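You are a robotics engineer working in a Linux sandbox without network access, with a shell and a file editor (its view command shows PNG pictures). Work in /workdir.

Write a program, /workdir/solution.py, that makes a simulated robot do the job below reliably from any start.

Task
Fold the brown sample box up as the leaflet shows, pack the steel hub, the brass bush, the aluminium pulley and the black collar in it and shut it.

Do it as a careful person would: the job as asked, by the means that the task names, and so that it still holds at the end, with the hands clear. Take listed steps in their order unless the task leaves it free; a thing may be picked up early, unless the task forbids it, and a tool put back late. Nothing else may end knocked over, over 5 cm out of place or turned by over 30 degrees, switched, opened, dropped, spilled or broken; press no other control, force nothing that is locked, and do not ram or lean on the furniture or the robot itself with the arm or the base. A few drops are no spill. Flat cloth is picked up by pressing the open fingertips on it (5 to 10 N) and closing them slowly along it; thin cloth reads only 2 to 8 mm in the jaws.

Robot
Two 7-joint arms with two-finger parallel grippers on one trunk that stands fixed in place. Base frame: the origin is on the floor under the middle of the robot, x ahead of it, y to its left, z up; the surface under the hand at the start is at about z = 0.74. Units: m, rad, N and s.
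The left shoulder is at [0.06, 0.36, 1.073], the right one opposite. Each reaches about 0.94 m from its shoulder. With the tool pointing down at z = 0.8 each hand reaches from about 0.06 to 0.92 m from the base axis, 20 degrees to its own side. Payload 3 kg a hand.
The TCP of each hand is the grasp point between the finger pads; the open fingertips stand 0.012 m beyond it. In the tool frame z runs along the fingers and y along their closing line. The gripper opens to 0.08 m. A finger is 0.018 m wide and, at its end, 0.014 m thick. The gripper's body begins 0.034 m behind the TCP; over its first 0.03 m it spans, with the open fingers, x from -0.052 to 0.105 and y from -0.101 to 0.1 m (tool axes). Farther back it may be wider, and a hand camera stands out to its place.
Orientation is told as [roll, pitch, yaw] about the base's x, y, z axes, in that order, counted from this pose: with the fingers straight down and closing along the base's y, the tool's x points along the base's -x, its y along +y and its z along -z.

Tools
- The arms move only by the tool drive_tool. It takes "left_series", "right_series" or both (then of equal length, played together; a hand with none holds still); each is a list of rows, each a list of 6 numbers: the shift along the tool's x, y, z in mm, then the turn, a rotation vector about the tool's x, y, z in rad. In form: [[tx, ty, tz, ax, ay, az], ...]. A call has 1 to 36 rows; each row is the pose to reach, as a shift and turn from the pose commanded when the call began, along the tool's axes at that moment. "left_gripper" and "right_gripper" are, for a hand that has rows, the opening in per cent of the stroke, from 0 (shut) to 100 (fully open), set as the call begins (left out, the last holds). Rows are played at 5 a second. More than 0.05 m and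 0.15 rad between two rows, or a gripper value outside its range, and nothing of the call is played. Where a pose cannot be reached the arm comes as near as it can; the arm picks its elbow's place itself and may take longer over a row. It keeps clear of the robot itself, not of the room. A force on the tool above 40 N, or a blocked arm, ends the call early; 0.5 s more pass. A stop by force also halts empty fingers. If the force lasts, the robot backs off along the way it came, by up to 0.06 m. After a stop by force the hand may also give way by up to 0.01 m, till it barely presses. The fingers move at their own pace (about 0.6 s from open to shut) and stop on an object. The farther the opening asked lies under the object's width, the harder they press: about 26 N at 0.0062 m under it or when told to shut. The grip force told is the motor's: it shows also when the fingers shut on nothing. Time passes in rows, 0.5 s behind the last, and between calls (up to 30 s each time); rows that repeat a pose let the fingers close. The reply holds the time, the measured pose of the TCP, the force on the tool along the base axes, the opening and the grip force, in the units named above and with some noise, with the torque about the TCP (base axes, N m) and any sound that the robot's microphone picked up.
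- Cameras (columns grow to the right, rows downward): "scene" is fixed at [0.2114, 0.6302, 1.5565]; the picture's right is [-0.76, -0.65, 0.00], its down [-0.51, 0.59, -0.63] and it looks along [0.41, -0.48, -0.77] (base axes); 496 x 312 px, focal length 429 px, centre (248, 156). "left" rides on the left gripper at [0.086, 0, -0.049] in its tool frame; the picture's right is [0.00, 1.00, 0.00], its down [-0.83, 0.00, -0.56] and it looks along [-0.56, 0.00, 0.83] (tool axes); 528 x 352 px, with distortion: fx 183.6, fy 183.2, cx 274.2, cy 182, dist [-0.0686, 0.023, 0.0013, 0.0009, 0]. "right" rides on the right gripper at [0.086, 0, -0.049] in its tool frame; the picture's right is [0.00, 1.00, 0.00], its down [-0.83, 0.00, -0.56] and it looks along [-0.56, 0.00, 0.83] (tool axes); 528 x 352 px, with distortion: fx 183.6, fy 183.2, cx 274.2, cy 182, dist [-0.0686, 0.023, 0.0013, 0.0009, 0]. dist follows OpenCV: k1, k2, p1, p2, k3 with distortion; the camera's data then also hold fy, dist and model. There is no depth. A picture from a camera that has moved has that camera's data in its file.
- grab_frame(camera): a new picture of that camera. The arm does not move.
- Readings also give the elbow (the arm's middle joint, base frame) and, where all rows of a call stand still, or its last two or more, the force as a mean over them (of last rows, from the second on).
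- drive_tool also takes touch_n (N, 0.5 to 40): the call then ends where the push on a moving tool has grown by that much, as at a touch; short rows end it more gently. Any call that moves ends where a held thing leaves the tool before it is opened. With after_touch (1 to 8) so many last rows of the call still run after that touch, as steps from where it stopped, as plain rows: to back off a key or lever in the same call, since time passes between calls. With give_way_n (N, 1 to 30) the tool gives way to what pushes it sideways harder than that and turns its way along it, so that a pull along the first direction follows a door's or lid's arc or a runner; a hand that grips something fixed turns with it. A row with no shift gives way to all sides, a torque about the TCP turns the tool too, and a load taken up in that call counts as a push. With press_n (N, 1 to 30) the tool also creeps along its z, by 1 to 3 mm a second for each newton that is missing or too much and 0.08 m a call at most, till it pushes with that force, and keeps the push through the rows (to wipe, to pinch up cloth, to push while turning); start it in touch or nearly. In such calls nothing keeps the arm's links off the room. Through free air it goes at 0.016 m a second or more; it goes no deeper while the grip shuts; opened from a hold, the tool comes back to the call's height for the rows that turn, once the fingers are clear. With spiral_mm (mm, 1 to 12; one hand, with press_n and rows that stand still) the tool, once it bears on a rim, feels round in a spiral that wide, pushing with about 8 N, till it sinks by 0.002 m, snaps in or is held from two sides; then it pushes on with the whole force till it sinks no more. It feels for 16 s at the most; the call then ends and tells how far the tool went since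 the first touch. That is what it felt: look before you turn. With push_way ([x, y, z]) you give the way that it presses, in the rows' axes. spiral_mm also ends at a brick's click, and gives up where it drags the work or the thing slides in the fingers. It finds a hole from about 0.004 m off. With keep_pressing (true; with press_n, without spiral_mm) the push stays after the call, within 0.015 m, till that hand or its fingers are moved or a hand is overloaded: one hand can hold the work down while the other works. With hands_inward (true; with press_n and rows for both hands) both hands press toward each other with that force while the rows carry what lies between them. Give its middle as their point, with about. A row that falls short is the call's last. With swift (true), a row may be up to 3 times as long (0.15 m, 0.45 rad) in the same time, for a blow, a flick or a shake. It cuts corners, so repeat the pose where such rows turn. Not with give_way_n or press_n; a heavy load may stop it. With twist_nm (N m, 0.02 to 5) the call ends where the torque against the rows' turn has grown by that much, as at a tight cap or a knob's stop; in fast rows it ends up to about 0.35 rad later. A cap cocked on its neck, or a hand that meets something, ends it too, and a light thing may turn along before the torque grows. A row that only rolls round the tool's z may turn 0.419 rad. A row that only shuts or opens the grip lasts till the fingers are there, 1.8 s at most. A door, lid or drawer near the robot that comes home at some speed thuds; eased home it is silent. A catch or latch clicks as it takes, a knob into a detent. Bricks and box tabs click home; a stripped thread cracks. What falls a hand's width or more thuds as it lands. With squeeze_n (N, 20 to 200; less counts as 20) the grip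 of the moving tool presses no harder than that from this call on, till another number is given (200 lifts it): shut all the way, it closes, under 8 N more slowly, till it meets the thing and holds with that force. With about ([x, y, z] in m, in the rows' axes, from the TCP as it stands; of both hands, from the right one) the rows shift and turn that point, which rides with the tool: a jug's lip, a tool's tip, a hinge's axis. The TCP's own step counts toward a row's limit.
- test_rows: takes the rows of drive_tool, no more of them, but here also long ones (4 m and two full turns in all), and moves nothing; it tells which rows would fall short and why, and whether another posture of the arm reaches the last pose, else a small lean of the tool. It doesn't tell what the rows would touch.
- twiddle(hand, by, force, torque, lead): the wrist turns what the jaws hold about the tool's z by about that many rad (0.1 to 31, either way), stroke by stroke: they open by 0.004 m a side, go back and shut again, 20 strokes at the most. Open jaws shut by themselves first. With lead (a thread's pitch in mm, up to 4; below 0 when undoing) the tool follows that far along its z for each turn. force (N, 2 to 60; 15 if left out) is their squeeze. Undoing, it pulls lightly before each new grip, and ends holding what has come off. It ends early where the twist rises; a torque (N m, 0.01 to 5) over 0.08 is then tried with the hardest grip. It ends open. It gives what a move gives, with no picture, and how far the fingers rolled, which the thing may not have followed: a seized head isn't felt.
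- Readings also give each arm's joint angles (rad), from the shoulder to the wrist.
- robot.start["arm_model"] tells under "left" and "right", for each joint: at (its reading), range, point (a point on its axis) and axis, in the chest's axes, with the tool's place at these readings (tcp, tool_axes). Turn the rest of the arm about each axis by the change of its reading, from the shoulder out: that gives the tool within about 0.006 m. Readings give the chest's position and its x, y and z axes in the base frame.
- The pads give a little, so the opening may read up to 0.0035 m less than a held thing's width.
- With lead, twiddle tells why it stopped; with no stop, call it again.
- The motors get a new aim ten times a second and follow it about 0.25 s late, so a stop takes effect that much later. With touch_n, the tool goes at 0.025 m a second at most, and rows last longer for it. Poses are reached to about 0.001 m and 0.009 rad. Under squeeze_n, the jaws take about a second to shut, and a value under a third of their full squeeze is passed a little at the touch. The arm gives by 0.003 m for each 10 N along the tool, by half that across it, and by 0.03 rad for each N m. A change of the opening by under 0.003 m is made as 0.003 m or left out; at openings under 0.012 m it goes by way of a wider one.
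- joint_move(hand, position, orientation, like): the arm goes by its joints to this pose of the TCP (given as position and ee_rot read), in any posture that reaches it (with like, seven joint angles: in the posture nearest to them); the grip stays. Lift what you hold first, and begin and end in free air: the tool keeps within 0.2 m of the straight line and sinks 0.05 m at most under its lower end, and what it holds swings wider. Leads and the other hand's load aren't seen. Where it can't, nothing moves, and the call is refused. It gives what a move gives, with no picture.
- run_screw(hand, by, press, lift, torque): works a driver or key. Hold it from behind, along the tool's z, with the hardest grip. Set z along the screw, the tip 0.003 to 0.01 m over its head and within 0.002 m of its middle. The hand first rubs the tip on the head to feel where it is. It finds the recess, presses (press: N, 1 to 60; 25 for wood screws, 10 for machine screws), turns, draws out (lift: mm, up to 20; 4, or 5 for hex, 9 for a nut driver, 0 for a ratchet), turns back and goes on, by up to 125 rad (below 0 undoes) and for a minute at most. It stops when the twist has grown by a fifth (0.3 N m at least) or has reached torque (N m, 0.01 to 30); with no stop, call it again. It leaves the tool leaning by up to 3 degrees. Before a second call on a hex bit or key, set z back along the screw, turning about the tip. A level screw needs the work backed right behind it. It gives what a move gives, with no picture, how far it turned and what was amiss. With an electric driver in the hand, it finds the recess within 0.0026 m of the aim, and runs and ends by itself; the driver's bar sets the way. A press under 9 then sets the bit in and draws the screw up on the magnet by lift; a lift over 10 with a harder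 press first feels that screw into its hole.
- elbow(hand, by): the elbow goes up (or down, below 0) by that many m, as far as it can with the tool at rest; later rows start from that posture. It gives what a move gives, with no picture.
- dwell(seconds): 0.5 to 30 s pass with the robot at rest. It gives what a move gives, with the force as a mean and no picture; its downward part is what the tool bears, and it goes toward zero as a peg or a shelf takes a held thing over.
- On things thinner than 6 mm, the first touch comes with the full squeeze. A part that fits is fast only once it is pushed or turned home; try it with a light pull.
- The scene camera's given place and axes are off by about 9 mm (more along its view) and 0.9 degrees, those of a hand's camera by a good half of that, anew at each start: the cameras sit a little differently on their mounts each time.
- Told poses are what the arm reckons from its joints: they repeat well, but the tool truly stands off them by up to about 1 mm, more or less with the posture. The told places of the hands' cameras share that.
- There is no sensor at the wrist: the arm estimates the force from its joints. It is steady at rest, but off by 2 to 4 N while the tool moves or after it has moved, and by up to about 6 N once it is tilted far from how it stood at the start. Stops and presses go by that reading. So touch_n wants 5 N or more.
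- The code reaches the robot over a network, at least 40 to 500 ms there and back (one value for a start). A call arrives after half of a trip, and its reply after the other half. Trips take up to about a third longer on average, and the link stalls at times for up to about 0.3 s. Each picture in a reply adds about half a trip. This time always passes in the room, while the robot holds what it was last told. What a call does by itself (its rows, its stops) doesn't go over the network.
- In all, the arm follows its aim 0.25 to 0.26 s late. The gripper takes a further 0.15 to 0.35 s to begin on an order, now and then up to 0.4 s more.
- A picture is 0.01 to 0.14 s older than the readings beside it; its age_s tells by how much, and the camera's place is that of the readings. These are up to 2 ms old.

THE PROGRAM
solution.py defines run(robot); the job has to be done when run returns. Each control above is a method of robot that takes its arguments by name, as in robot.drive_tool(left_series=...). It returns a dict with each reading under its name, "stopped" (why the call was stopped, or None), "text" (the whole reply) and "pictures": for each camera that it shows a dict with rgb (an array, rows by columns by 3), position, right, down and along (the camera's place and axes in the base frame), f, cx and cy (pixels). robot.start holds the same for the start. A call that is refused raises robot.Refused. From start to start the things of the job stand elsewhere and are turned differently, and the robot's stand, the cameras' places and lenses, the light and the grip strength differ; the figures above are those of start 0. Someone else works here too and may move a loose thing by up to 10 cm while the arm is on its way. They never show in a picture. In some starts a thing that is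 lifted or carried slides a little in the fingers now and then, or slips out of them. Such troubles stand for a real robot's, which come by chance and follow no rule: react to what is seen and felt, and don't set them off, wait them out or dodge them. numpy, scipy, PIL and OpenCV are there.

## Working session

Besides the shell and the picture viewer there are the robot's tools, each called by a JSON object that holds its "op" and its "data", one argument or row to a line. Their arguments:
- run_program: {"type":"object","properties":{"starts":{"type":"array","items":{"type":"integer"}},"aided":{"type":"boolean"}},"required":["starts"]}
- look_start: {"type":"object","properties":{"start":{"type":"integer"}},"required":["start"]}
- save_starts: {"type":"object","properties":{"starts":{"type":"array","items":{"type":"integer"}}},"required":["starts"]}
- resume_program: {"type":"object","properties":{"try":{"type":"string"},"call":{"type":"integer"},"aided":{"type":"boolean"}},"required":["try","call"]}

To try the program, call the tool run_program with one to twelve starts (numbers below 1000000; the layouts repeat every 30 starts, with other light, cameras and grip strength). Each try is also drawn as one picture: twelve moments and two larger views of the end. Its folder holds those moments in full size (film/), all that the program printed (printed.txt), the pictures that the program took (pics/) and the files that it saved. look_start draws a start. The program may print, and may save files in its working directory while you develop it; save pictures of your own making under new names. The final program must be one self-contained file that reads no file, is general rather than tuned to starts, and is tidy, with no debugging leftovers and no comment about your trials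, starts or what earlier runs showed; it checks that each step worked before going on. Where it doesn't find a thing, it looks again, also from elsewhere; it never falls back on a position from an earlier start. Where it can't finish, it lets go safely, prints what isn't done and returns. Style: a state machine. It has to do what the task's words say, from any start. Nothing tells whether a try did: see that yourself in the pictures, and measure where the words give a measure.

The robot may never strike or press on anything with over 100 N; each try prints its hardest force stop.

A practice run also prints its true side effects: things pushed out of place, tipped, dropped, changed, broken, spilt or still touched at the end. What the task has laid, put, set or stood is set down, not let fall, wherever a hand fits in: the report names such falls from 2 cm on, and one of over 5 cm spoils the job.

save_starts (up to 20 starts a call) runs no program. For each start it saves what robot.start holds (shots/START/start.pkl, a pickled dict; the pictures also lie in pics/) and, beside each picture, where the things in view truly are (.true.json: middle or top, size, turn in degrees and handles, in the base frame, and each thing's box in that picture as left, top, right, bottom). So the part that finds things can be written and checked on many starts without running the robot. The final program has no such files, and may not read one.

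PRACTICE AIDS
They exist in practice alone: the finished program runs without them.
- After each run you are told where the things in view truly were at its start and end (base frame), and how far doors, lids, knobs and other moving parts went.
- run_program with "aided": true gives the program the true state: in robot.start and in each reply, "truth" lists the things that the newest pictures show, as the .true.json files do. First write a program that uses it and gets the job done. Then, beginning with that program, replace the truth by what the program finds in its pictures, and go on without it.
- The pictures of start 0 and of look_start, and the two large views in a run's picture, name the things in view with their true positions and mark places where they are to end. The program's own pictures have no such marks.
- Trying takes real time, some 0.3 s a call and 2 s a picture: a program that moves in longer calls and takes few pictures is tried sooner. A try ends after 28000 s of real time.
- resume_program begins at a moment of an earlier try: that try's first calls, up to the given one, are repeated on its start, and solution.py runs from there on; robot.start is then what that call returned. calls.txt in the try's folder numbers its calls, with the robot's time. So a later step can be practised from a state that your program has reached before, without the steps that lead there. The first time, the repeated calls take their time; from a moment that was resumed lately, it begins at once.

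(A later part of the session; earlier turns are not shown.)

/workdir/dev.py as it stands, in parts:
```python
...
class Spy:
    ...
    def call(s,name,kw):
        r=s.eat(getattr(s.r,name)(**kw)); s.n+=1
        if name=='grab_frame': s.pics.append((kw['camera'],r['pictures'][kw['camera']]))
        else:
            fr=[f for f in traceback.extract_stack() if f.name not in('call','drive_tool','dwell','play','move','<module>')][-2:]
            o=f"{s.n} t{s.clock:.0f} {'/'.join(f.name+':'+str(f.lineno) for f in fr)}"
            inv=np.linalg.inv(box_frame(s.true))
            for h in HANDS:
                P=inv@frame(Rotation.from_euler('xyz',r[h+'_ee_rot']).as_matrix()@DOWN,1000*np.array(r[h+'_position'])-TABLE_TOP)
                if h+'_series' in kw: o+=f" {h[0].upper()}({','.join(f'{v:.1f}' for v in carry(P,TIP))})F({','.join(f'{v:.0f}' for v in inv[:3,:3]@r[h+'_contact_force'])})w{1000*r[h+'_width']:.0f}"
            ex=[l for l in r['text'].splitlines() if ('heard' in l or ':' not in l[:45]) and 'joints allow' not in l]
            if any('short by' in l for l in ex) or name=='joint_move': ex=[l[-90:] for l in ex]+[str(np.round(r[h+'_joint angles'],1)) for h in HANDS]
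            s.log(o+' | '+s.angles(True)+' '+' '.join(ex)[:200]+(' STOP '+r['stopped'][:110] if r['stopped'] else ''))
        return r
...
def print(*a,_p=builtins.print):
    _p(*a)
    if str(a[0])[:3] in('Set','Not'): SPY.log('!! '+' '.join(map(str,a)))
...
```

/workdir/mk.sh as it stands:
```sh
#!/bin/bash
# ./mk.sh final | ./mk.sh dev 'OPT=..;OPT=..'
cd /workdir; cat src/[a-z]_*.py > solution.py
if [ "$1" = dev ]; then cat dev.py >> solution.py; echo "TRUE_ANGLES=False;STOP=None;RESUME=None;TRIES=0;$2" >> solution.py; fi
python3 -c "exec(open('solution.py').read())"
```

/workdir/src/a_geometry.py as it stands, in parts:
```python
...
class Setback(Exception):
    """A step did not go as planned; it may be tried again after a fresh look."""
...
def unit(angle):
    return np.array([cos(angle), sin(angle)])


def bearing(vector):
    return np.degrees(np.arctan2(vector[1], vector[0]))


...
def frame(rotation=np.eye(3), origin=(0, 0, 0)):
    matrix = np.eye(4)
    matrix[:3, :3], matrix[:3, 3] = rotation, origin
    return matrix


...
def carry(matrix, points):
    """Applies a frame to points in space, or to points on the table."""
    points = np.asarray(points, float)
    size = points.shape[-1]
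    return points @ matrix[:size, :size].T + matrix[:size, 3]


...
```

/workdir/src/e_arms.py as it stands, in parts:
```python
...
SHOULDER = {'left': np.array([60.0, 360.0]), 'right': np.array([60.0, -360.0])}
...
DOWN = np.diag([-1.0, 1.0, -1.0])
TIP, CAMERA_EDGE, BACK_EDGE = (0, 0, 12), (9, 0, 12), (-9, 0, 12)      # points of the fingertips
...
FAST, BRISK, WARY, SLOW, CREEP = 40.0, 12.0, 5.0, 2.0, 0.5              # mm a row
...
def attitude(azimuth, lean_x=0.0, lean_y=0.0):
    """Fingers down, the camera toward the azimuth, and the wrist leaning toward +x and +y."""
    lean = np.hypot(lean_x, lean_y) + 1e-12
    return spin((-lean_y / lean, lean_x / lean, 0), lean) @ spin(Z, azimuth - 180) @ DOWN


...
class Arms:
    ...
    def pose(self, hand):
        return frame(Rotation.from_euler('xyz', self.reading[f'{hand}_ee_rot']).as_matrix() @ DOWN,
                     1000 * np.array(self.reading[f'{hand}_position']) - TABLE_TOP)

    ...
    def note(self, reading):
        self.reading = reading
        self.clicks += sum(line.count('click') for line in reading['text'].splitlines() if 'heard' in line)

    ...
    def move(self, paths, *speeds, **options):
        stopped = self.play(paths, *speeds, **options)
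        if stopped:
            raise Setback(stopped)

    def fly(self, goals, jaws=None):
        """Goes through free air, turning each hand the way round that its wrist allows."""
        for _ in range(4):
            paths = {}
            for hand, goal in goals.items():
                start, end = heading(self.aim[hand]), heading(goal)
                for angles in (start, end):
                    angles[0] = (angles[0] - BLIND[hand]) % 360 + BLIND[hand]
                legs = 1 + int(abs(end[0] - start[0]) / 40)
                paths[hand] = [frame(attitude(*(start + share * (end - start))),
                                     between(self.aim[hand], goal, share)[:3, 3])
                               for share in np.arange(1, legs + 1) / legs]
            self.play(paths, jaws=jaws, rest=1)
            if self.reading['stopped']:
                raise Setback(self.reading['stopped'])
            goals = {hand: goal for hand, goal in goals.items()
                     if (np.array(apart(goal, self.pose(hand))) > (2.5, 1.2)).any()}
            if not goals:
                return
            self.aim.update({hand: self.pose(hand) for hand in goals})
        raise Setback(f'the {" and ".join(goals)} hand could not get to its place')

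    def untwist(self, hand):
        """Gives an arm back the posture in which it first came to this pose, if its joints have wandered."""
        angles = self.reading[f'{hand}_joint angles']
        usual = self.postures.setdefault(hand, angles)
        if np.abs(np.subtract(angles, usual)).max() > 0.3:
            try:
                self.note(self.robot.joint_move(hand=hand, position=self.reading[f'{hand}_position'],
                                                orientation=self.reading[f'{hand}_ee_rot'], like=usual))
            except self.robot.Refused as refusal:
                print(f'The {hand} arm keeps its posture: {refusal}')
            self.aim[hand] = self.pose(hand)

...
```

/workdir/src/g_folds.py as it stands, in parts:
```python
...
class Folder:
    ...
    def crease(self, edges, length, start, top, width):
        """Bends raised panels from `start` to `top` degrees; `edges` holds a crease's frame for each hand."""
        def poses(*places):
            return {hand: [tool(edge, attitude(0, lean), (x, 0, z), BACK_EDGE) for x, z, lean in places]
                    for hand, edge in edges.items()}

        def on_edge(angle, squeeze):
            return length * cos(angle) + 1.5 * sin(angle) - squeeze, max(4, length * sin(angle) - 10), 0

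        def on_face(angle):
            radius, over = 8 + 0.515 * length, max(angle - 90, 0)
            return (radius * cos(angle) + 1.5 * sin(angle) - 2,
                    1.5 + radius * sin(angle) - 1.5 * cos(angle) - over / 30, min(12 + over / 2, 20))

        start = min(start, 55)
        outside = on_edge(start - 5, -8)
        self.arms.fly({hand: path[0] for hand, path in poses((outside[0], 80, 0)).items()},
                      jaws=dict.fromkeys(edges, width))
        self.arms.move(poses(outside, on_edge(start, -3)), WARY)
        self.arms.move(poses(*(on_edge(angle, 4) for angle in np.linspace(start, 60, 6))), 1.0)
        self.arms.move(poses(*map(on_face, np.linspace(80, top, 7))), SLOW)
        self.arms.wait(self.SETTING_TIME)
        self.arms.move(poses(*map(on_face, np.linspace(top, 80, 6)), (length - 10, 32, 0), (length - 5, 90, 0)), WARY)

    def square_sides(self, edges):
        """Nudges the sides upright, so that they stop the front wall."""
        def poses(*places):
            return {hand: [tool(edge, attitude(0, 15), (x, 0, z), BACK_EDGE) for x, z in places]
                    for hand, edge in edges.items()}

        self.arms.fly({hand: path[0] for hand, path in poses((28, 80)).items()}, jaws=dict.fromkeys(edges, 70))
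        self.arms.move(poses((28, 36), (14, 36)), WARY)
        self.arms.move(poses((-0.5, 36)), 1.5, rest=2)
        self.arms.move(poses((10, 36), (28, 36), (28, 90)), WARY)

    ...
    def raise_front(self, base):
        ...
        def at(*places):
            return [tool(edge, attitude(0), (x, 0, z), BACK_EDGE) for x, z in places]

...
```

```bash
cd /workdir && python3 - <<'E'
import re
p='src/g_folds.py'; s=open(p).read()
s=s.replace("min(12 + over / 2, 20))","min(over / 2, 20))")
s=s.replace("attitude(0, 15), (x, 0, z), BACK_EDGE) for x, z in places]","attitude(0), (x, 0, z), BACK_EDGE) for x, z in places]")
s=s.replace("""        self.arms.fly({hand: path[0] for hand, path in poses((28, 80)).items()}, jaws=dict.fromkeys(edges, 70))
        self.arms.move(poses((28, 36), (14, 36)), WARY)
        self.arms.move(poses((-0.5, 36)), 1.5, rest=2)
        self.arms.move(poses((10, 36), (28, 36), (28, 90)), WARY)""","""        self.arms.fly({hand: path[0] for hand, path in poses((30, 80)).items()}, jaws=dict.fromkeys(edges, 70))
        self.arms.move(poses((30, 36), (18, 36)), WARY)
        self.arms.move(poses((-0.5, 36)), 1.5, rest=2)
        self.arms.move(poses((12, 36), (30, 36), (30, 90)), WARY)""")
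s=s.replace('''        """Bends raised panels from `start` to `top` degrees; `edges` holds a crease's frame for each hand."""''','''        """Bends raised panels from `start` to `top` degrees; `edges` holds a crease's frame for each hand.

        The fingers stay upright until the panels are, or the box would ride up on them.
        """''')
open(p,'w').write(s)
p='src/e_arms.py'; s=open(p).read()
s=s.replace("""                raise Setback(self.reading['stopped'])
            goals = {""","""                raise Setback(self.reading['stopped'])
            for hand in goals:
                self.raise_elbow(hand)
            goals = {""")
s=s.replace('''    def untwist(self, hand):''','''    def raise_elbow(self, hand):
        """Brings an elbow that has swung aside back over the line from its shoulder to its wrist."""
        wrist = carry(self.pose(hand), (0, 0, -210))[:2] - SHOULDER[hand]
        elbow = 1000 * np.array(self.reading[f'{hand}_elbow'][:2]) - SHOULDER[hand]
        if abs(elbow @ unit(bearing(wrist) + 90)) > 110:
            try:
                self.note(self.robot.elbow(hand=hand, by=0.2))
            except self.robot.Refused as refusal:
                print(f'The {hand} elbow stays where it is: {refusal}')

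    def untwist(self, hand):''')
open(p,'w').write(s)
p='dev.py'; s=open(p).read()
s=s.replace("""            ex=[l for l in r['text']""","""                if h+'_series' in kw or kw.get('hand')==h:
                    w=carry(frame(Rotation.from_euler('xyz',r[h+'_ee_rot']).as_matrix()@DOWN,1000*np.array(r[h+'_position'])),(0,0,-210))[:2]-SHOULDER[h]; sw=(1000*np.array(r[h+'_elbow'][:2])-SHOULDER[h])@unit(bearing(w)+90)
                    if abs(sw)>60 and (fr[-1].name=='fly' or name=='elbow') or name=='elbow': o+=f" e{h[0]}{sw:.0f}j{r[h+'_joint angles'][0]:.1f},{r[h+'_joint angles'][2]:.1f}"
            ex=[l for l in r['text']""")
open(p,'w').write(s)
E
cat src/a_geometry.py | sed -n 1,82p; ./mk.sh dev 'TRUE_ANGLES=True;TRIES=2'
```

```text
"""Folds the sample box, packs the four turned parts in it and shuts it.

Lengths are in mm, angles in degrees and forces in N. The table frame is the base frame
raised to the table top. The box frame lies under the middle of the box's base, with x
toward its right side and y toward its lid. The job itself is the state machine `Job`.
"""
import cv2
import numpy as np
from scipy.optimize import least_squares
from scipy.spatial.transform import Rotation

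HANDS = ('left', 'right')
OTHER = {'left': 'right', 'right': 'left'}
TABLE_TOP = np.array([0.0, 0.0, 740.0])
X, Y, Z = np.eye(3)
TABLE = np.eye(4)


class Setback(Exception):
    """A step did not go as planned; it may be tried again after a fresh look."""


# ---------------------------------------------------------------- geometry

def sin(angle):
    return np.sin(np.radians(angle))


def cos(angle):
    return np.cos(np.radians(angle))


def unit(angle):
    return np.array([cos(angle), sin(angle)])


def bearing(vector):
    return np.degrees(np.arctan2(vector[1], vector[0]))


def spin(axis, angle):
    """Rotation matrix about a unit axis."""
    cross = np.array([[0, -axis[2], axis[1]], [axis[2], 0, -axis[0]], [-axis[1], axis[0], 0]])
    return np.eye(3) + sin(angle) * cross + (1 - cos(angle)) * cross @ cross


def frame(rotation=np.eye(3), origin=(0, 0, 0)):
    matrix = np.eye(4)
    matrix[:3, :3], matrix[:3, 3] = rotation, origin
    return matrix


def flat(x, y, yaw=0.0):
    """A frame that lies on the table."""
    return frame(spin(Z, yaw), (x, y, 0))


def pivot(point, axis, angle):
    """The motion that turns space about an axis through a point."""
    rotation = spin(axis, angle)
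    return frame(rotation, point - rotation @ point)


def carry(matrix, points):
    """Applies a frame to points in space, or to points on the table."""
    points = np.asarray(points, float)
    size = points.shape[-1]
    return points @ matrix[:size, :size].T + matrix[:size, 3]


def apart(first, second):
    """Distance and angle between two poses."""
    turn = Rotation.from_matrix(first[:3, :3].T @ second[:3, :3]).magnitude()
    return np.linalg.norm(first[:3, 3] - second[:3, 3]), np.degrees(turn)


def between(first, second, share):
    turn = Rotation.from_matrix(first[:3, :3].T @ second[:3, :3]).as_rotvec()
    return frame(first[:3, :3] @ Rotation.from_rotvec(share * turn).as_matrix(),
                 first[:3, 3] + share * (second[:3, 3] - first[:3, 3]))
```

{"op": "run_program", "data": {
  "starts": [1,4,13,10,5],
  "aided": true
}}

```text
start 1: the program ran to its end; ended at 550 s after 235 calls; force stops 2, the hardest at 52 N; side effects: none; picture: runs/088_start1/film.png
truly, at the start (base frame, m): brown sample box middle [0.664, 0.223, 0.741], turned 13.0 degrees; steel hub middle [0.481, -0.196, 0.75], turned 3.0 degrees; brown sample box inside top [0.664, 0.225, 0.743], turned 13.0 degrees; brass bush middle [0.643, 0.001, 0.75], turned -10.0 degrees; aluminium pulley middle [0.643, -0.072, 0.75], turned -78.0 degrees; black collar middle [0.503, 0.011, 0.748], turned 73.0 degrees; brown sample box left back ear middle [0.534, 0.296, 0.741], turned to 0.0 degrees (shut 90.0, open 0.0); brown sample box left side middle [0.556, 0.198, 0.741], turned to 0.0 degrees (shut 90.0, open 0.0); brown sample box left lid wing middle [0.522, 0.395, 0.741], turned to 0.0 degrees (shut 90.0, open 0.0); brown sample box left front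 ear middle [0.579, 0.099, 0.741], turned to -0.0 degrees (shut 90.0, open 0.0); brown sample box back wall middle [0.641, 0.321, 0.741], turned to -0.0 degrees (shut 90.0, open 0.0); brown sample box lid middle [0.62, 0.415, 0.741], turned to 0.0 degrees (shut 90.0, open 0.0); brown sample box inner wall middle [0.699, 0.072, 0.741], turned to 0.0 degrees (shut 90.0, open 0.0); brown sample box wall top middle [0.693, 0.098, 0.741], turned to -0.0 degrees (shut 90.0, open 0.0); brown sample box front wall middle [0.687, 0.125, 0.741], turned to -0.0 degrees (shut 90.0, open 0.0); brown sample box lid flap middle [0.6, 0.503, 0.741], turned to 0.0 degrees (shut 90.0, open 0.0)
truly, at the end (base frame, m): brown sample box middle [0.557, 0.049, 0.742], turned -25.0 degrees; steel hub middle [0.437, -0.251, 0.75], turned 3.0 degrees; brown sample box inside top [0.557, 0.05, 0.743], turned -25.0 degrees; brass bush middle [0.757, -0.075, 0.75], turned -10.0 degrees; aluminium pulley middle [0.699, -0.129, 0.75], turned -78.0 degrees; black collar middle [0.645, -0.182, 0.748], turned 73.0 degrees; brown sample box lid middle [0.639, 0.227, 0.741], turned to 0.1 degrees (shut 90.0, open 0.0); brown sample box lid flap middle [0.677, 0.309, 0.742], turned to 0.0 degrees (shut 90.0, open 0.0); brown sample box left lid wing middle [0.549, 0.272, 0.742], turned to 0.0 degrees (shut 90.0, open 0.0); brown sample box left back ear middle [0.516, 0.178, 0.765], turned to 0.0 degrees (shut 90.0, open 0.0); brown sample box right front ear middle [0.607, -0.085, 0.763], turned to -20.5 degrees (shut 90.0, open 0.0); brown sample box back wall middle [0.599, 0.14, 0.742], turned to -0.1 degrees (shut 90.0, open 0.0); brown sample box right lid wing middle [0.731, 0.187, 0.742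], turned to 0.1 degrees (shut 90.0, open 0.0); brown sample box right back ear middle [0.69, 0.095, 0.763], turned to -21.3 degrees (shut 90.0, open 0.0); brown sample box inner wall middle [0.491, -0.092, 0.742], turned to -0.0 degrees (shut 90.0, open 0.0); brown sample box wall top middle [0.503, -0.068, 0.742], turned to -0.0 degrees (shut 90.0, open 0.0)
truly, parts that move: brown sample box left back ear turns from 90 (shut) to 0 (open) degrees: 0 at the start, 0 to 0 on the way, 0 at the end; brown sample box left side turns from 90 (shut) to 0 (open) degrees: 0 at the start, 0 to 133.4 on the way, 78.8 at the end; brown sample box left lid wing turns from 90 (shut) to 0 (open) degrees: 0 at the start, 0 to 0 on the way, 0 at the end; brown sample box left front ear turns from 90 (shut) to 0 (open) degrees: -0 at the start, -0 to -0 on the way, 0 at the end; brown sample box back wall turns from 90 (shut) to 0 (open) degrees: -0 at the start, -0.1 to 0.1 on the way, -0.1 at the end; brown sample box lid turns from 90 (shut) to 0 (open) degrees: 0 at the start, 0 to 0.1 on the way, 0.1 at the end; brown sample box inner wall turns from 90 (shut) to 0 (open) degrees: 0 at the start, 0 to 0 on the way, -0 at the end; brown sample box wall top turns from 90 (shut) to 0 (open) degrees: -0 at the start, -0 to -0 on the way, -0 at the end
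[0] == survey 
[26] == lay_blank  [[540.0, 48.0], [484.0, -112.0]]
[144] == fold_sides 
[204] == fold_ears Ls79 Rs92 Rf-28 Rb-28
Setback while turning the ears in: stopped in row 11 (right hand): the force on the tool passed its limit at 52 N (the readings are from after the stop); the commanded pose is now the measured one
[219] == fold_ears Ls79 Rs79 Rf-23 Rb-26
Setback while turning the ears in: stopped in row 11 (right hand): the force on the tool passed its limit at 46 N (the readings are from after the stop); the commanded pose is now the measured one
Not done: turning the ears in, folding the front wall up, locking the inner wall, folding the wings, folding the flap, folding the back wall up, packing the parts, shutting the lid
[235] end Ls79 Rs77 Rf-20 Rb-21 clicks0 [  16.6 -322.4   10. ] [233.5 -28.6  10. ] [ 203.5 -101.9   10. ] [ 176.6 -172.7    8. ]

start 4: the program ran to its end; ended at 908 s after 354 calls; force stops 2, the hardest at 44 N; side effects: none; picture: runs/088_start4/film.png
truly, at the start (base frame, m): brown sample box middle [0.51, 0.124, 0.741], turned -28.0 degrees; steel hub middle [0.645, -0.054, 0.75], turned 148.0 degrees; brown sample box inside top [0.511, 0.126, 0.743], turned -28.0 degrees; brass bush middle [0.529, -0.131, 0.75], turned -128.0 degrees; aluminium pulley middle [0.455, -0.132, 0.75], turned -108.0 degrees; black collar middle [0.297, -0.079, 0.748], turned 157.0 degrees; brown sample box lid middle [0.602, 0.298, 0.741], turned to 0.0 degrees (shut 90.0, open 0.0); brown sample box back wall middle [0.557, 0.213, 0.741], turned to -0.0 degrees (shut 90.0, open 0.0); brown sample box right lid wing middle [0.692, 0.254, 0.741], turned to 0.0 degrees (shut 90.0, open 0.0); brown sample box right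 back ear middle [0.655, 0.161, 0.741], turned to 0.0 degrees (shut 90.0, open 0.0); brown sample box left lid wing middle [0.514, 0.347, 0.741], turned to 0.0 degrees (shut 90.0, open 0.0); brown sample box lid flap middle [0.644, 0.378, 0.741], turned to 0.0 degrees (shut 90.0, open 0.0); brown sample box left back ear middle [0.459, 0.264, 0.741], turned to 0.0 degrees (shut 90.0, open 0.0); brown sample box right side middle [0.608, 0.072, 0.741], turned to 0.0 degrees (shut 90.0, open 0.0); brown sample box left side middle [0.412, 0.176, 0.741], turned to 0.0 degrees (shut 90.0, open 0.0); leaflet middle [0.852, 0.084, 0.873], turned -88.0 degrees
truly, at the end (base frame, m): brown sample box middle [0.498, 0.052, 0.741], turned -26.0 degrees; steel hub middle [0.704, -0.156, 0.75], turned 128.0 degrees; brown sample box inside top [0.499, 0.053, 0.743], turned -26.0 degrees; brass bush middle [0.628, -0.13, 0.75], turned -134.0 degrees; aluminium pulley middle [0.535, -0.213, 0.75], turned -88.0 degrees; black collar middle [0.324, -0.223, 0.748], turned 157.0 degrees; brown sample box inner wall middle [0.456, -0.034, 0.802], turned to 44.1 degrees (shut 90.0, open 0.0); brown sample box lid middle [0.584, 0.228, 0.741], turned to 0.0 degrees (shut 90.0, open 0.0); brown sample box wall top middle [0.45, -0.047, 0.78], turned to 37.9 degrees (shut 90.0, open 0.0); brown sample box left lid wing middle [0.495, 0.275, 0.742], turned to 0.1 degrees (shut 90.0, open 0.0); brown sample box lid flap middle [0.623, 0.31, 0.742], turned to 0.3 degrees (shut 90.0, open 0.0); brown sample box right front ear middle [0.518, -0.043, 0.767], turned to 83.5 degrees (shut 90.0, open 0.0); brown sample box front wall middle [0.457, -0.032, 0.759], turned to 46.2 degrees (shut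 90.0, open 0.0); brown sample box left back ear middle [0.476, 0.147, 0.767], turned to 83.2 degrees (shut 90.0, open 0.0); brown sample box back wall middle [0.542, 0.142, 0.741], turned to -0.0 degrees (shut 90.0, open 0.0); brown sample box left front ear middle [0.412, 0.009, 0.767], turned to 84.7 degrees (shut 90.0, open 0.0)
truly, parts that move: brown sample box lid turns from 90 (shut) to 0 (open) degrees: 0 at the start, -0.2 to 2.6 on the way, 0 at the end; brown sample box back wall turns from 90 (shut) to 0 (open) degrees: -0 at the start, -0.2 to 3.2 on the way, -0 at the end; brown sample box right lid wing turns from 90 (shut) to 0 (open) degrees: 0 at the start, 0 to 0.1 on the way, 0.1 at the end; brown sample box right back ear turns from 90 (shut) to 0 (open) degrees: 0 at the start, -22.8 to 141.7 on the way, 83.3 at the end; brown sample box left lid wing turns from 90 (shut) to 0 (open) degrees: 0 at the start, 0 to 0.1 on the way, 0.1 at the end; brown sample box lid flap turns from 90 (shut) to 0 (open) degrees: 0 at the start, 0 to 0.3 on the way, 0.3 at the end; brown sample box left back ear turns from 90 (shut) to 0 (open) degrees: 0 at the start, -22.1 to 141.3 on the way, 83.2 at the end; brown sample box right side turns from 90 (shut) to 0 (open) degrees: 0 at the start, 0 to 146 on the way, 87.3 at the end
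[0] == survey 
[25] == lay_blank  [[492.0, 48.0], [412.0, -112.0]]
Setback while laying the blank ready: the part is not where it was seen
[60] == lay_blank  [[492.0, 48.0], [412.0, -112.0]]
[133] == fold_sides 
[192] == fold_ears Ls87 Rs87 Lf-9 Rf-9 Lb-9 Rb-10
[238] == fold_front Ls80 Rs83 Lf85 Rf83 Lb84 Rb84
Setback while folding the front wall up: stopped in row 17 (right hand): the force on the tool passed its limit at 44 N (the readings are from after the stop); the commanded pose is now the measured one
[272] == fold_front Ls86 Rs87 Lf85 Rf83 Lb83 Rb84 F32 Top24
[294] == lock_front Ls86 Rs85 Lf85 Rf83 Lb83 Rb84 F31 Top24
Setback while locking the inner wall: stopped in row 4 (right hand): the held thing left the tool; the commanded pose is now the measured one
[315] == lock_front Ls88 Rs88 Lf89 Rf89 Lb83 Rb83 F80 Top54 In67 B3 Lid3
Setback while locking the inner wall: stopped in row 3 (right hand): the force on the tool passed its limit at 42 N (the readings are from after the stop); the commanded pose is now the measured one
Not done: locking the inner wall, folding the wings, folding the flap, folding the back wall up, packing the parts, shutting the lid
[354] end Ls87 Rs87 Lf85 Rf84 Lb83 Rb83 F46 Top38 In44 clicks0 [276.  -97.4  10. ] [ 196.3 -107.1   10. ] [ 148.8 -222.4   10. ] [ -36.8 -323.3    8. ]

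start 13: the program ran to its end; ended at 440 s after 207 calls; force stops 2, the hardest at 50 N; side effects: none; picture: runs/088_start13/film.png
truly, at the start (base frame, m): brown sample box middle [0.508, 0.151, 0.741], turned 0.0 degrees; steel hub middle [0.575, -0.122, 0.75], turned 137.0 degrees; brown sample box inside top [0.508, 0.153, 0.743], turned 0.0 degrees; brass bush middle [0.431, -0.043, 0.75], turned -177.0 degrees; aluminium pulley middle [0.55, -0.251, 0.75], turned -21.0 degrees; black collar middle [0.46, -0.185, 0.748], turned 71.0 degrees; brown sample box back wall middle [0.508, 0.252, 0.741], turned to -0.0 degrees (shut 90.0, open 0.0); brown sample box right back ear middle [0.618, 0.252, 0.741], turned to 0.0 degrees (shut 90.0, open 0.0); brown sample box right side middle [0.619, 0.152, 0.741], turned to 0.0 degrees (shut 90.0, open 0.0); brown sample box lid middle [0.508, 0.348, 0.741], turned to 0.0 degrees (shut 90.0, open 0.0); brown sample box right lid wing middle [0.608, 0.351, 0.741], turned to 0.0 degrees (shut 90.0, open 0.0); brown sample box left back ear middle [0.398, 0.251, 0.741], turned to 0.0 degrees (shut 90.0, open 0.0); brown sample box left side middle [0.398, 0.151, 0.741], turned to 0.0 degrees (shut 90.0, open 0.0); brown sample box left lid wing middle [0.407, 0.35, 0.741], turned to 0.0 degrees (shut 90.0, open 0.0); brown sample box front wall middle [0.509, 0.051, 0.741], turned to -0.0 degrees (shut 90.0, open 0.0); brown sample box right front ear middle [0.619, 0.049, 0.741], turned to -0.0 degrees (shut 90.0, open 0.0)
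truly, at the end (base frame, m): brown sample box middle [0.503, 0.039, 0.742], turned -16.0 degrees; steel hub middle [0.612, -0.168, 0.75], turned 136.0 degrees; brown sample box inside top [0.504, 0.04, 0.743], turned -16.0 degrees; brass bush middle [0.484, -0.283, 0.75], turned 163.0 degrees; aluminium pulley middle [0.55, -0.251, 0.75], turned -21.0 degrees; black collar middle [0.401, -0.258, 0.748], turned 72.0 degrees; brown sample box lid middle [0.557, 0.228, 0.741], turned to 0.1 degrees (shut 90.0, open 0.0); brown sample box lid flap middle [0.581, 0.315, 0.742], turned to 0.0 degrees (shut 90.0, open 0.0); brown sample box right lid wing middle [0.654, 0.203, 0.742], turned to 0.1 degrees (shut 90.0, open 0.0); brown sample box right front ear middle [0.573, -0.086, 0.762], turned to -17.1 degrees (shut 90.0, open 0.0); brown sample box left lid wing middle [0.461, 0.258, 0.742], turned to 0.0 degrees (shut 90.0, open 0.0); brown sample box back wall middle [0.531, 0.136, 0.742], turned to -0.1 degrees (shut 90.0, open 0.0); brown sample box right back ear middle [0.628, 0.106, 0.762], turned to -19.0 degrees (shut 90.0, open 0.0); brown sample box left back ear middle [0.443, 0.16, 0.765], turned to -0.0 degrees (shut 90.0, open 0.0); brown sample box inner wall middle [0.461, -0.111, 0.742], turned to -0.0 degrees (shut 90.0, open 0.0); brown sample box wall top middle [0.469, -0.085, 0.742], turned to 0.0 degrees (shut 90.0, open 0.0)
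truly, parts that move: brown sample box back wall turns from 90 (shut) to 0 (open) degrees: -0 at the start, -1.1 to 0.2 on the way, -0.1 at the end; brown sample box right back ear turns from 90 (shut) to 0 (open) degrees: 0 at the start, -53.6 to 0 on the way, -19 at the end; brown sample box right side turns from 90 (shut) to 0 (open) degrees: 0 at the start, 0 to 154.8 on the way, 75.1 at the end; brown sample box lid turns from 90 (shut) to 0 (open) degrees: 0 at the start, 0 to 0.8 on the way, 0.1 at the end; brown sample box right lid wing turns from 90 (shut) to 0 (open) degrees: 0 at the start, 0 to 0.1 on the way, 0.1 at the end; brown sample box left back ear turns from 90 (shut) to 0 (open) degrees: 0 at the start, 0 to 0 on the way, -0 at the end; brown sample box left side turns from 90 (shut) to 0 (open) degrees: 0 at the start, 0 to 133.7 on the way, 79.1 at the end; brown sample box left lid wing turns from 90 (shut) to 0 (open) degrees: 0 at the start, 0 to 0 on the way, 0 at the end
[0] == survey 
[25] == lay_blank  [[500.0, 48.0], [436.0, -112.0]]
[115] == fold_sides 
[177] == fold_ears Ls79 Rs92 Rf-27 Rb-27
Setback while turning the ears in: stopped in row 11 (right hand): the force on the tool passed its limit at 50 N (the readings are from after the stop); the commanded pose is now the measured one
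[192] == fold_ears Ls79 Rs77 Rf-19 Rb-26
Setback while turning the ears in: stopped in row 11 (right hand): the force on the tool passed its limit at 46 N (the readings are from after the stop); the commanded pose is now the measured one
Not done: turning the ears in, folding the front wall up, locking the inner wall, folding the wings, folding the flap, folding the back wall up, packing the parts, shutting the lid
[207] end Ls79 Rs75 Rf-17 Rb-19 clicks0 [ 161.3 -169.1   10. ] [  69.6 -314.7   10. ] [ 124.4 -265.8   10. ] [ -17.  -313.3    8. ]

start 10: the program ran to its end; ended at 122 s after 83 calls; force stops 0; side effects: none; picture: runs/088_start10/film.png
truly, at the start (base frame, m): brown sample box middle [0.658, 0.276, 0.741], turned 157.0 degrees; steel hub middle [0.614, -0.221, 0.75], turned 62.0 degrees; brown sample box inside top [0.658, 0.275, 0.743], turned 157.0 degrees; brass bush middle [0.824, -0.016, 0.75], turned 143.0 degrees; aluminium pulley middle [0.8, -0.243, 0.75], turned 126.0 degrees; black collar middle [0.628, -0.142, 0.748], turned -124.0 degrees; brown sample box right back ear middle [0.518, 0.226, 0.741], turned to 0.0 degrees (shut 90.0, open 0.0); brown sample box right side middle [0.556, 0.319, 0.741], turned to 0.0 degrees (shut 90.0, open 0.0); brown sample box lid flap middle [0.548, 0.011, 0.741], turned to 0.0 degrees (shut 90.0, open 0.0); brown sample box back wall middle [0.62, 0.183, 0.741], turned to -0.0 degrees (shut 90.0, open 0.0); brown sample box right lid wing middle [0.489, 0.131, 0.741], turned to 0.0 degrees (shut 90.0, open 0.0); brown sample box right front ear middle [0.596, 0.413, 0.741], turned to -0.0 degrees (shut 90.0, open 0.0); brown sample box lid middle [0.583, 0.095, 0.741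], turned to 0.0 degrees (shut 90.0, open 0.0); brown sample box front wall middle [0.697, 0.369, 0.741], turned to -0.0 degrees (shut 90.0, open 0.0); brown sample box left lid wing middle [0.674, 0.054, 0.741], turned to 0.0 degrees (shut 90.0, open 0.0); brown sample box wall top middle [0.708, 0.395, 0.741], turned to -0.0 degrees (shut 90.0, open 0.0)
truly, at the end (base frame, m): brown sample box middle [0.658, 0.276, 0.741], turned 157.0 degrees; steel hub middle [0.661, -0.267, 0.75], turned 62.0 degrees; brown sample box inside top [0.658, 0.275, 0.743], turned 157.0 degrees; brass bush middle [0.824, -0.016, 0.75], turned 143.0 degrees; aluminium pulley middle [0.8, -0.243, 0.75], turned 126.0 degrees; black collar middle [0.718, -0.215, 0.748], turned -144.0 degrees; brown sample box left lid wing middle [0.674, 0.054, 0.741], turned to 0.0 degrees (shut 90.0, open 0.0); brown sample box left back ear middle [0.722, 0.141, 0.741], turned to 0.0 degrees (shut 90.0, open 0.0); brown sample box lid flap middle [0.548, 0.011, 0.741], turned to 0.0 degrees (shut 90.0, open 0.0); brown sample box lid middle [0.583, 0.095, 0.741], turned to 0.0 degrees (shut 90.0, open 0.0); brown sample box back wall middle [0.62, 0.183, 0.741], turned to -0.0 degrees (shut 90.0, open 0.0); brown sample box left side middle [0.76, 0.234, 0.741], turned to 0.0 degrees (shut 90.0, open 0.0)
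truly, parts that move: brown sample box right back ear turns from 90 (shut) to 0 (open) degrees: 0 at the start, 0 to 0 on the way, 0 at the end; brown sample box right side turns from 90 (shut) to 0 (open) degrees: 0 at the start, 0 to 0 on the way, 0 at the end; brown sample box lid flap turns from 90 (shut) to 0 (open) degrees: 0 at the start, 0 to 0 on the way, 0 at the end; brown sample box back wall turns from 90 (shut) to 0 (open) degrees: -0 at the start, -0 to -0 on the way, -0 at the end; brown sample box right lid wing turns from 90 (shut) to 0 (open) degrees: 0 at the start, 0 to 0 on the way, 0 at the end; brown sample box right front ear turns from 90 (shut) to 0 (open) degrees: -0 at the start, -0 to -0 on the way, -0 at the end; brown sample box lid turns from 90 (shut) to 0 (open) degrees: 0 at the start, 0 to 0 on the way, 0 at the end; brown sample box front wall turns from 90 (shut) to 0 (open) degrees: -0 at the start, -0 to -0 on the way, -0 at the end
[0] == survey 
[26] == lay_blank  [[612.0, 48.0], [556.0, -144.0]]
Setback while laying the blank ready: the right hand could not get to its place
[69] == lay_blank  [[612.0, 48.0], [556.0, -144.0]]
Setback while laying the blank ready: the right hand could not get to its place
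Not done: laying the blank ready, folding the sides up, turning the ears in, folding the front wall up, locking the inner wall, folding the wings, folding the flap, folding the back wall up, packing the parts, shutting the lid
[83] end  clicks0 [-211.9  500.2   10. ] [-265.6  205.8   10. ] [-330.9  424.5   10. ] [-244.4  430.3    8. ]

start 5: the program ran to its end; ended at 848 s after 368 calls; force stops 3, the hardest at 48 N; side effects: none; picture: runs/088_start5/film.png
truly, at the start (base frame, m): brown sample box middle [0.514, 0.131, 0.741], turned -15.0 degrees; steel hub middle [0.658, -0.061, 0.75], turned 53.0 degrees; brown sample box inside top [0.515, 0.133, 0.743], turned -15.0 degrees; brass bush middle [0.573, -0.067, 0.75], turned -66.0 degrees; aluminium pulley middle [0.755, -0.118, 0.75], turned -179.0 degrees; black collar middle [0.671, -0.18, 0.748], turned -173.0 degrees; brown sample box right back ear middle [0.647, 0.2, 0.741], turned to 0.0 degrees (shut 90.0, open 0.0); brown sample box right side middle [0.622, 0.103, 0.741], turned to 0.0 degrees (shut 90.0, open 0.0); brown sample box right lid wing middle [0.662, 0.298, 0.741], turned to 0.0 degrees (shut 90.0, open 0.0); brown sample box back wall middle [0.54, 0.228, 0.741], turned to -0.0 degrees (shut 90.0, open 0.0); leaflet middle [0.869, 0.213, 0.873], turned -103.0 degrees; brown sample box lid middle [0.564, 0.321, 0.741], turned to 0.0 degrees (shut 90.0, open 0.0); brown sample box right front ear middle [0.596, 0.004, 0.741], turned to -0.0 degrees (shut 90.0, open 0.0); brown sample box left back ear middle [0.433, 0.256, 0.741], turned to 0.0 degrees (shut 90.0, open 0.0); brown sample box lid flap middle [0.587, 0.409, 0.741], turned to 0.0 degrees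 (shut 90.0, open 0.0); brown sample box front wall middle [0.489, 0.033, 0.741], turned to -0.0 degrees (shut 90.0, open 0.0)
truly, at the end (base frame, m): brown sample box middle [0.523, 0.001, 0.742], turned -27.0 degrees; steel hub middle [0.816, -0.207, 0.75], turned 53.0 degrees; brown sample box inside top [0.524, 0.003, 0.743], turned -27.0 degrees; aluminium pulley middle [0.794, -0.13, 0.75], turned -179.0 degrees; brown sample box inner wall middle [0.479, -0.086, 0.801], turned to 49.4 degrees (shut 90.0, open 0.0); brown sample box lid middle [0.612, 0.176, 0.741], turned to 0.0 degrees (shut 90.0, open 0.0); brown sample box wall top middle [0.473, -0.098, 0.779], turned to 31.5 degrees (shut 90.0, open 0.0); brown sample box left lid wing middle [0.524, 0.224, 0.742], turned to 0.1 degrees (shut 90.0, open 0.0); brown sample box lid flap middle [0.653, 0.258, 0.742], turned to 0.0 degrees (shut 90.0, open 0.0); brown sample box right front ear middle [0.541, -0.094, 0.767], turned to 83.4 degrees (shut 90.0, open 0.0); brown sample box front wall middle [0.481, -0.082, 0.759], turned to 45.6 degrees (shut 90.0, open 0.0); brown sample box left back ear middle [0.503, 0.096, 0.767], turned to 84.6 degrees (shut 90.0, open 0.0); brown sample box back wall middle [0.569, 0.091, 0.742], turned to -0.0 degrees (shut 90.0, open 0.0); brown sample box left front ear middle [0.436, -0.04, 0.767], turned to 84.2 degrees (shut 90.0, open 0.0); brown sample box right lid wing middle [0.703, 0.134, 0.742], turned to 0.2 degrees (shut 90.0, open 0.0); brown sample box right back ear middle [0.611, 0.04, 0.767], turned to 88.2 degrees (shut 90.0, open 0.0)
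truly, parts that move: brown sample box right back ear turns from 90 (shut) to 0 (open) degrees: 0 at the start, -18 to 149.5 on the way, 88.2 at the end; brown sample box right side turns from 90 (shut) to 0 (open) degrees: 0 at the start, 0 to 144.1 on the way, 86.1 at the end; brown sample box right lid wing turns from 90 (shut) to 0 (open) degrees: 0 at the start, 0 to 0.2 on the way, 0.2 at the end; brown sample box back wall turns from 90 (shut) to 0 (open) degrees: -0 at the start, -0.1 to 3.9 on the way, -0 at the end; brown sample box lid turns from 90 (shut) to 0 (open) degrees: 0 at the start, -0.4 to 2 on the way, 0 at the end; brown sample box right front ear turns from 90 (shut) to 0 (open) degrees: -0 at the start, -17.7 to 140.5 on the way, 83.4 at the end; brown sample box left back ear turns from 90 (shut) to 0 (open) degrees: 0 at the start, -21.3 to 143.7 on the way, 84.6 at the end; brown sample box lid flap turns from 90 (shut) to 0 (open) degrees: 0 at the start, 0 to 0.1 on the way, 0 at the end
[0] == survey 
[25] == lay_blank  [[524.0, 0.0], [484.0, -280.0]]
[127] == fold_sides 
[189] == fold_ears Ls86 Rs86 Lf-8 Rf-6 Lb-9 Rb-6
Setback while turning the ears in: stopped in row 11 (left hand): the force on the tool passed its limit at 48 N (the readings are from after the stop); the commanded pose is now the measured one
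[233] == fold_ears Ls76 Rs78 Lf84 Rf83 Lb-7 Rb89
[255] == fold_front Ls79 Rs78 Lf84 Rf83 Lb85 Rb89
Setback while folding the front wall up: stopped in row 17 (right hand): the force on the tool passed its limit at 46 N (the readings are from after the stop); the commanded pose is now the measured one
[284] == fold_front Ls85 Rs84 Lf84 Rf83 Lb85 Rb88 F32 Top24
[308] == lock_front Ls85 Rs84 Lf84 Rf83 Lb85 Rb88 F31 Top24
Setback while locking the inner wall: stopped in row 5 (right hand): the held thing left the tool; the commanded pose is now the measured one
[329] == lock_front Ls87 Rs87 Lf89 Rf89 Lb85 Rb88 F81 Top46 In75 B2 Lid2
Setback while locking the inner wall: stopped in row 3 (right hand): the force on the tool passed its limit at 47 N (the readings are from after the stop); the commanded pose is now the measured one
Not done: locking the inner wall, folding the wings, folding the flap, folding the back wall up, packing the parts, shutting the lid
[368] end Ls87 Rs86 Lf84 Rf83 Lb85 Rb88 F46 Top32 In49 clicks0 [355.2 -53.8  10. ] [ 291.4 -193.6   10. ] [300.8   5.   10. ] [ 317.  -117.9    8. ]
```

```bash
cd /workdir && for s in 1 13; do echo "=== $s"; awk '/crease:9/ && !d {d=1} d' runs/088_start$s/trace.txt | cut -c1-190 | head -26; done; echo; grep -c elbow runs/088_start*/trace.txt; grep -h "raise_elbow" -B1 runs/088_start1/trace.txt | cut -c1-200 | head -20
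```

```text
=== 1
195 t442 crease:940/fly:632 L(-151.1,-0.1,80.4)F(-0,2,0)w70 R(150.6,-0.4,79.8)F(-0,1,-0)w70 er-76j0.1,0.5 |  
196 t446 fold_sides:1387/crease:942 L(-145.0,0.1,7.4)F(0,-1,0)w70 R(143.9,0.0,7.1)F(1,-0,-1)w70 |  
197 t454 fold_sides:1387/crease:943 L(-127.6,0.6,28.2)F(-4,-0,-0)w70 R(119.8,-0.2,29.6)F(4,2,1)w70 | Ls49 Rs62 
198 t456 fold_sides:1387/crease:943 L(-123.6,0.2,31.1)F(-4,1,0)w70 R(113.2,-0.3,32.3)F(5,0,-2)w70 | Ls55 Rs70 
199 t464 fold_sides:1387/crease:944 L(-80.0,-2.1,18.0)F(-3,1,7)w69 R(58.8,-0.7,25.0)F(11,-2,18)w70 | Ls131 Rs146 Rf-18 Rb-18 
200 t474 crease:945/wait:570 | Ls133 Rs155 Rf-55 Rb-55 
201 t481 fold_sides:1387/crease:946 L(-145.6,-1.7,90.3)F(0,1,-1)w70 R(132.0,-0.9,89.7)F(1,2,-3)w70 | Ls79 Rs92 Rf-28 Rb-28 
202 t485 views_from:1208/fly:632 L(-8.0,258.9,169.8)F(1,-2,1)w80 el61j-0.4,0.6 R(-6.2,-121.7,170.2)F(1,1,-2)w80 |  
# [204] look err(-0.2,0.2,0.0) fit0.81 Ls79+1 Rs92+2
# [204] == fold_ears Ls79 Rs92 Rf-28 Rb-28
205 t488 views_from:1208/fly:632 L(-0.0,260.6,170.0)F(-1,0,0)w80 el64j-0.4,0.6 R(0.0,-120.4,170.0)F(-0,2,-2)w80 |  
# [207] look err(0.4,0.1,0.2) fit0.83 Lf0+0 Rf-28+43
208 t494 turn_ears:971/fly:632 L(-0.7,159.9,100.1)F(2,0,1)w80 el76j-0.2,0.5 R(109.4,-113.2,89.6)F(0,0,-0)w0 er-89j-0.2,0.6 |  
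209 t495 hold_down:850/fly:632 L(-0.1,160.2,29.6)F(0,0,1)w80 el83j-0.2,0.4 |  
210 t497 hold_down:851/press:682 L(0.1,159.4,7.8)F(0,2,1)w80 |  
211 t500 hold_down:851/press:684 L(0.1,159.5,3.3)F(-1,2,4)w79 |  
212 t501 hold_down:851/press:690 L(-0.1,159.6,3.2)F(-4,1,13)w79 |  
213 t502 hold_down:851/press:690 L(0.0,159.7,3.2)F(-5,1,16)w79 |  
214 t504 turn_ears:975/fly:632 R(107.8,-113.4,70.5)F(2,1,-1)w0 er-90j-0.2,0.6 |  
215 t507 fold_ears:1399/turn_ears:976 R(115.6,-117.5,42.0)F(-0,0,4)w0 | Rs79 Rf-23 Rb-26  STOP stopped in row 11 (right hand): the force on the tool passed its limit at 52 N (the readings ar
!! Setback while turning the ears in: stopped in row 11 (right hand): the force on the tool passed its limit at 52 N (the readings are from after the stop); the commanded pose is now the mea
216 t508 run:1179/withdraw:1191 L(2.0,157.6,3.3)F(-0,4,4)w79 |  
217 t511 run:1179/withdraw:1194 L(2.1,156.2,72.3)F(-1,0,-0)w80 |  
218 t514 run:1179/withdraw:1194 R(132.7,-118.6,108.6)F(-0,1,-2)w0 |  
219 t516 run:1179/withdraw:1195 L(-28.0,220.3,132.4)F(1,1,-0)w80 R(162.5,-182.3,168.7)F(-1,1,-2)w0 |  
# [219] == fold_ears Ls79 Rs79 Rf-23 Rb-26
=== 13
168 t342 crease:940/fly:632 L(-149.5,0.0,79.9)F(3,-0,-1)w70 R(151.7,2.2,80.8)F(-1,-1,0)w70 er-80j0.1,0.5 |  
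169 t347 fold_sides:1387/crease:942 L(-143.4,0.4,7.2)F(-1,-1,-1)w70 R(145.6,2.2,8.3)F(-0,1,-1)w70 |  
170 t355 fold_sides:1387/crease:943 L(-127.0,0.9,28.1)F(-3,0,-2)w70 R(120.5,1.0,29.8)F(4,2,0)w70 | Ls51 Rs61 
171 t356 fold_sides:1387/crease:943 L(-123.9,0.8,31.6)F(-3,0,-1)w70 R(113.6,1.1,33.4)F(3,2,1)w70 | Ls54 Rs71 
172 t364 fold_sides:1387/crease:944 L(-79.7,-0.5,17.6)F(-3,-1,7)w70 R(59.3,1.3,25.5)F(9,-2,20)w70 | Ls133 Rs146 Rf-18 Rb-18 
173 t374 crease:945/wait:570 | Ls134 Rs155 Rf-53 Rb-54 
174 t381 fold_sides:1387/crease:946 L(-146.7,-1.5,89.6)F(0,-1,-2)w70 R(131.8,0.5,90.4)F(-1,1,-1)w70 | Ls79 Rs92 Rf-27 Rb-27 
175 t385 views_from:1208/fly:632 L(-8.5,259.7,169.5)F(0,-2,-0)w80 R(-7.3,-120.0,170.0)F(1,3,0)w80 |  
# [177] look err(0.3,1.1,-0.0) fit0.77 Ls79+2 Rs92+1
# [177] == fold_ears Ls79 Rs92 Rf-27 Rb-27
178 t387 views_from:1208/fly:632 L(0.4,261.2,170.0)F(-1,-2,-1)w80 R(0.5,-118.8,170.3)F(-2,2,0)w80 |  
# [180] look err(0.7,1.1,0.1) fit0.84 Lf-0-0 Rf-27+2
181 t391 turn_ears:971/fly:632 L(0.0,160.6,100.4)F(1,0,1)w80 R(110.4,-111.0,90.7)F(-1,1,1)w0 er-81j-0.1,0.6 |  
182 t393 hold_down:850/fly:632 L(0.5,161.0,29.8)F(2,-1,1)w80 el62j-0.1,0.3 |  
183 t394 hold_down:851/press:682 L(0.5,161.0,7.7)F(1,-2,1)w80 |  
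184 t397 hold_down:851/press:684 L(0.5,161.1,3.0)F(1,-2,5)w80 |  
185 t398 hold_down:851/press:690 L(0.5,161.1,2.9)F(-2,-2,13)w80 |  
186 t399 hold_down:851/press:690 L(0.5,161.1,2.8)F(-3,-2,15)w80 |  
187 t400 turn_ears:975/fly:632 R(108.9,-111.5,70.6)F(-1,0,2)w0 er-83j-0.1,0.6 |  
188 t403 fold_ears:1399/turn_ears:976 R(117.2,-113.8,42.6)F(-1,-0,5)w0 | Rs77 Rf-19 B-1  STOP stopped in row 11 (right hand): the force on the tool passed its limit at 50 N (the readings are
!! Setback while turning the ears in: stopped in row 11 (right hand): the force on the tool passed its limit at 50 N (the readings are from after the stop); the commanded pose is now the mea
189 t405 run:1179/withdraw:1191 L(0.5,161.2,3.0)F(0,1,4)w80 |  
190 t407 run:1179/withdraw:1194 L(1.7,160.3,71.8)F(1,-1,-0)w80 |  
191 t410 run:1179/withdraw:1194 R(132.8,-115.1,109.6)F(-1,2,-1)w0 |  
192 t411 run:1179/withdraw:1195 L(-27.6,224.2,132.4)F(2,-1,-1)w80 R(161.4,-178.3,169.7)F(-1,2,-0)w0 |  
# [192] == fold_ears Ls79 Rs77 Rf-19 Rb-26

runs/088_start1/trace.txt:3
runs/088_start10/trace.txt:2
runs/088_start13/trace.txt:2
runs/088_start4/trace.txt:4
runs/088_start5/trace.txt:3
15 t28 calibrate:1251/fly:632 L(-239.3,93.3,450.3)F(1,-0,-1)w80 el-139j-0.5,0.5 |  
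16 t30 raise_elbow:650/<lambda>:1552 el-9j0.2,0.0 |  left hand out of reach, approached as far as the arm can: row 1
--
25 t50 calibrate:1251/fly:632 R(-343.3,-355.0,450.2)F(1,-0,-0)w80 er112j-0.2,0.5 |  
26 t52 raise_elbow:650/<lambda>:1552 er39j0.2,0.2 |  right hand out of reach, approached as far as the arm can: row 1
--
143 t297 calibrate:1251/fly:632 R(-17.5,-281.9,450.1)F(-2,1,1)w80 er155j-0.4,0.6 |  
144 t299 raise_elbow:650/<lambda>:1552 er74j-0.0,0.3 |  right hand out of reach, approached as far as the arm can: row 1
```

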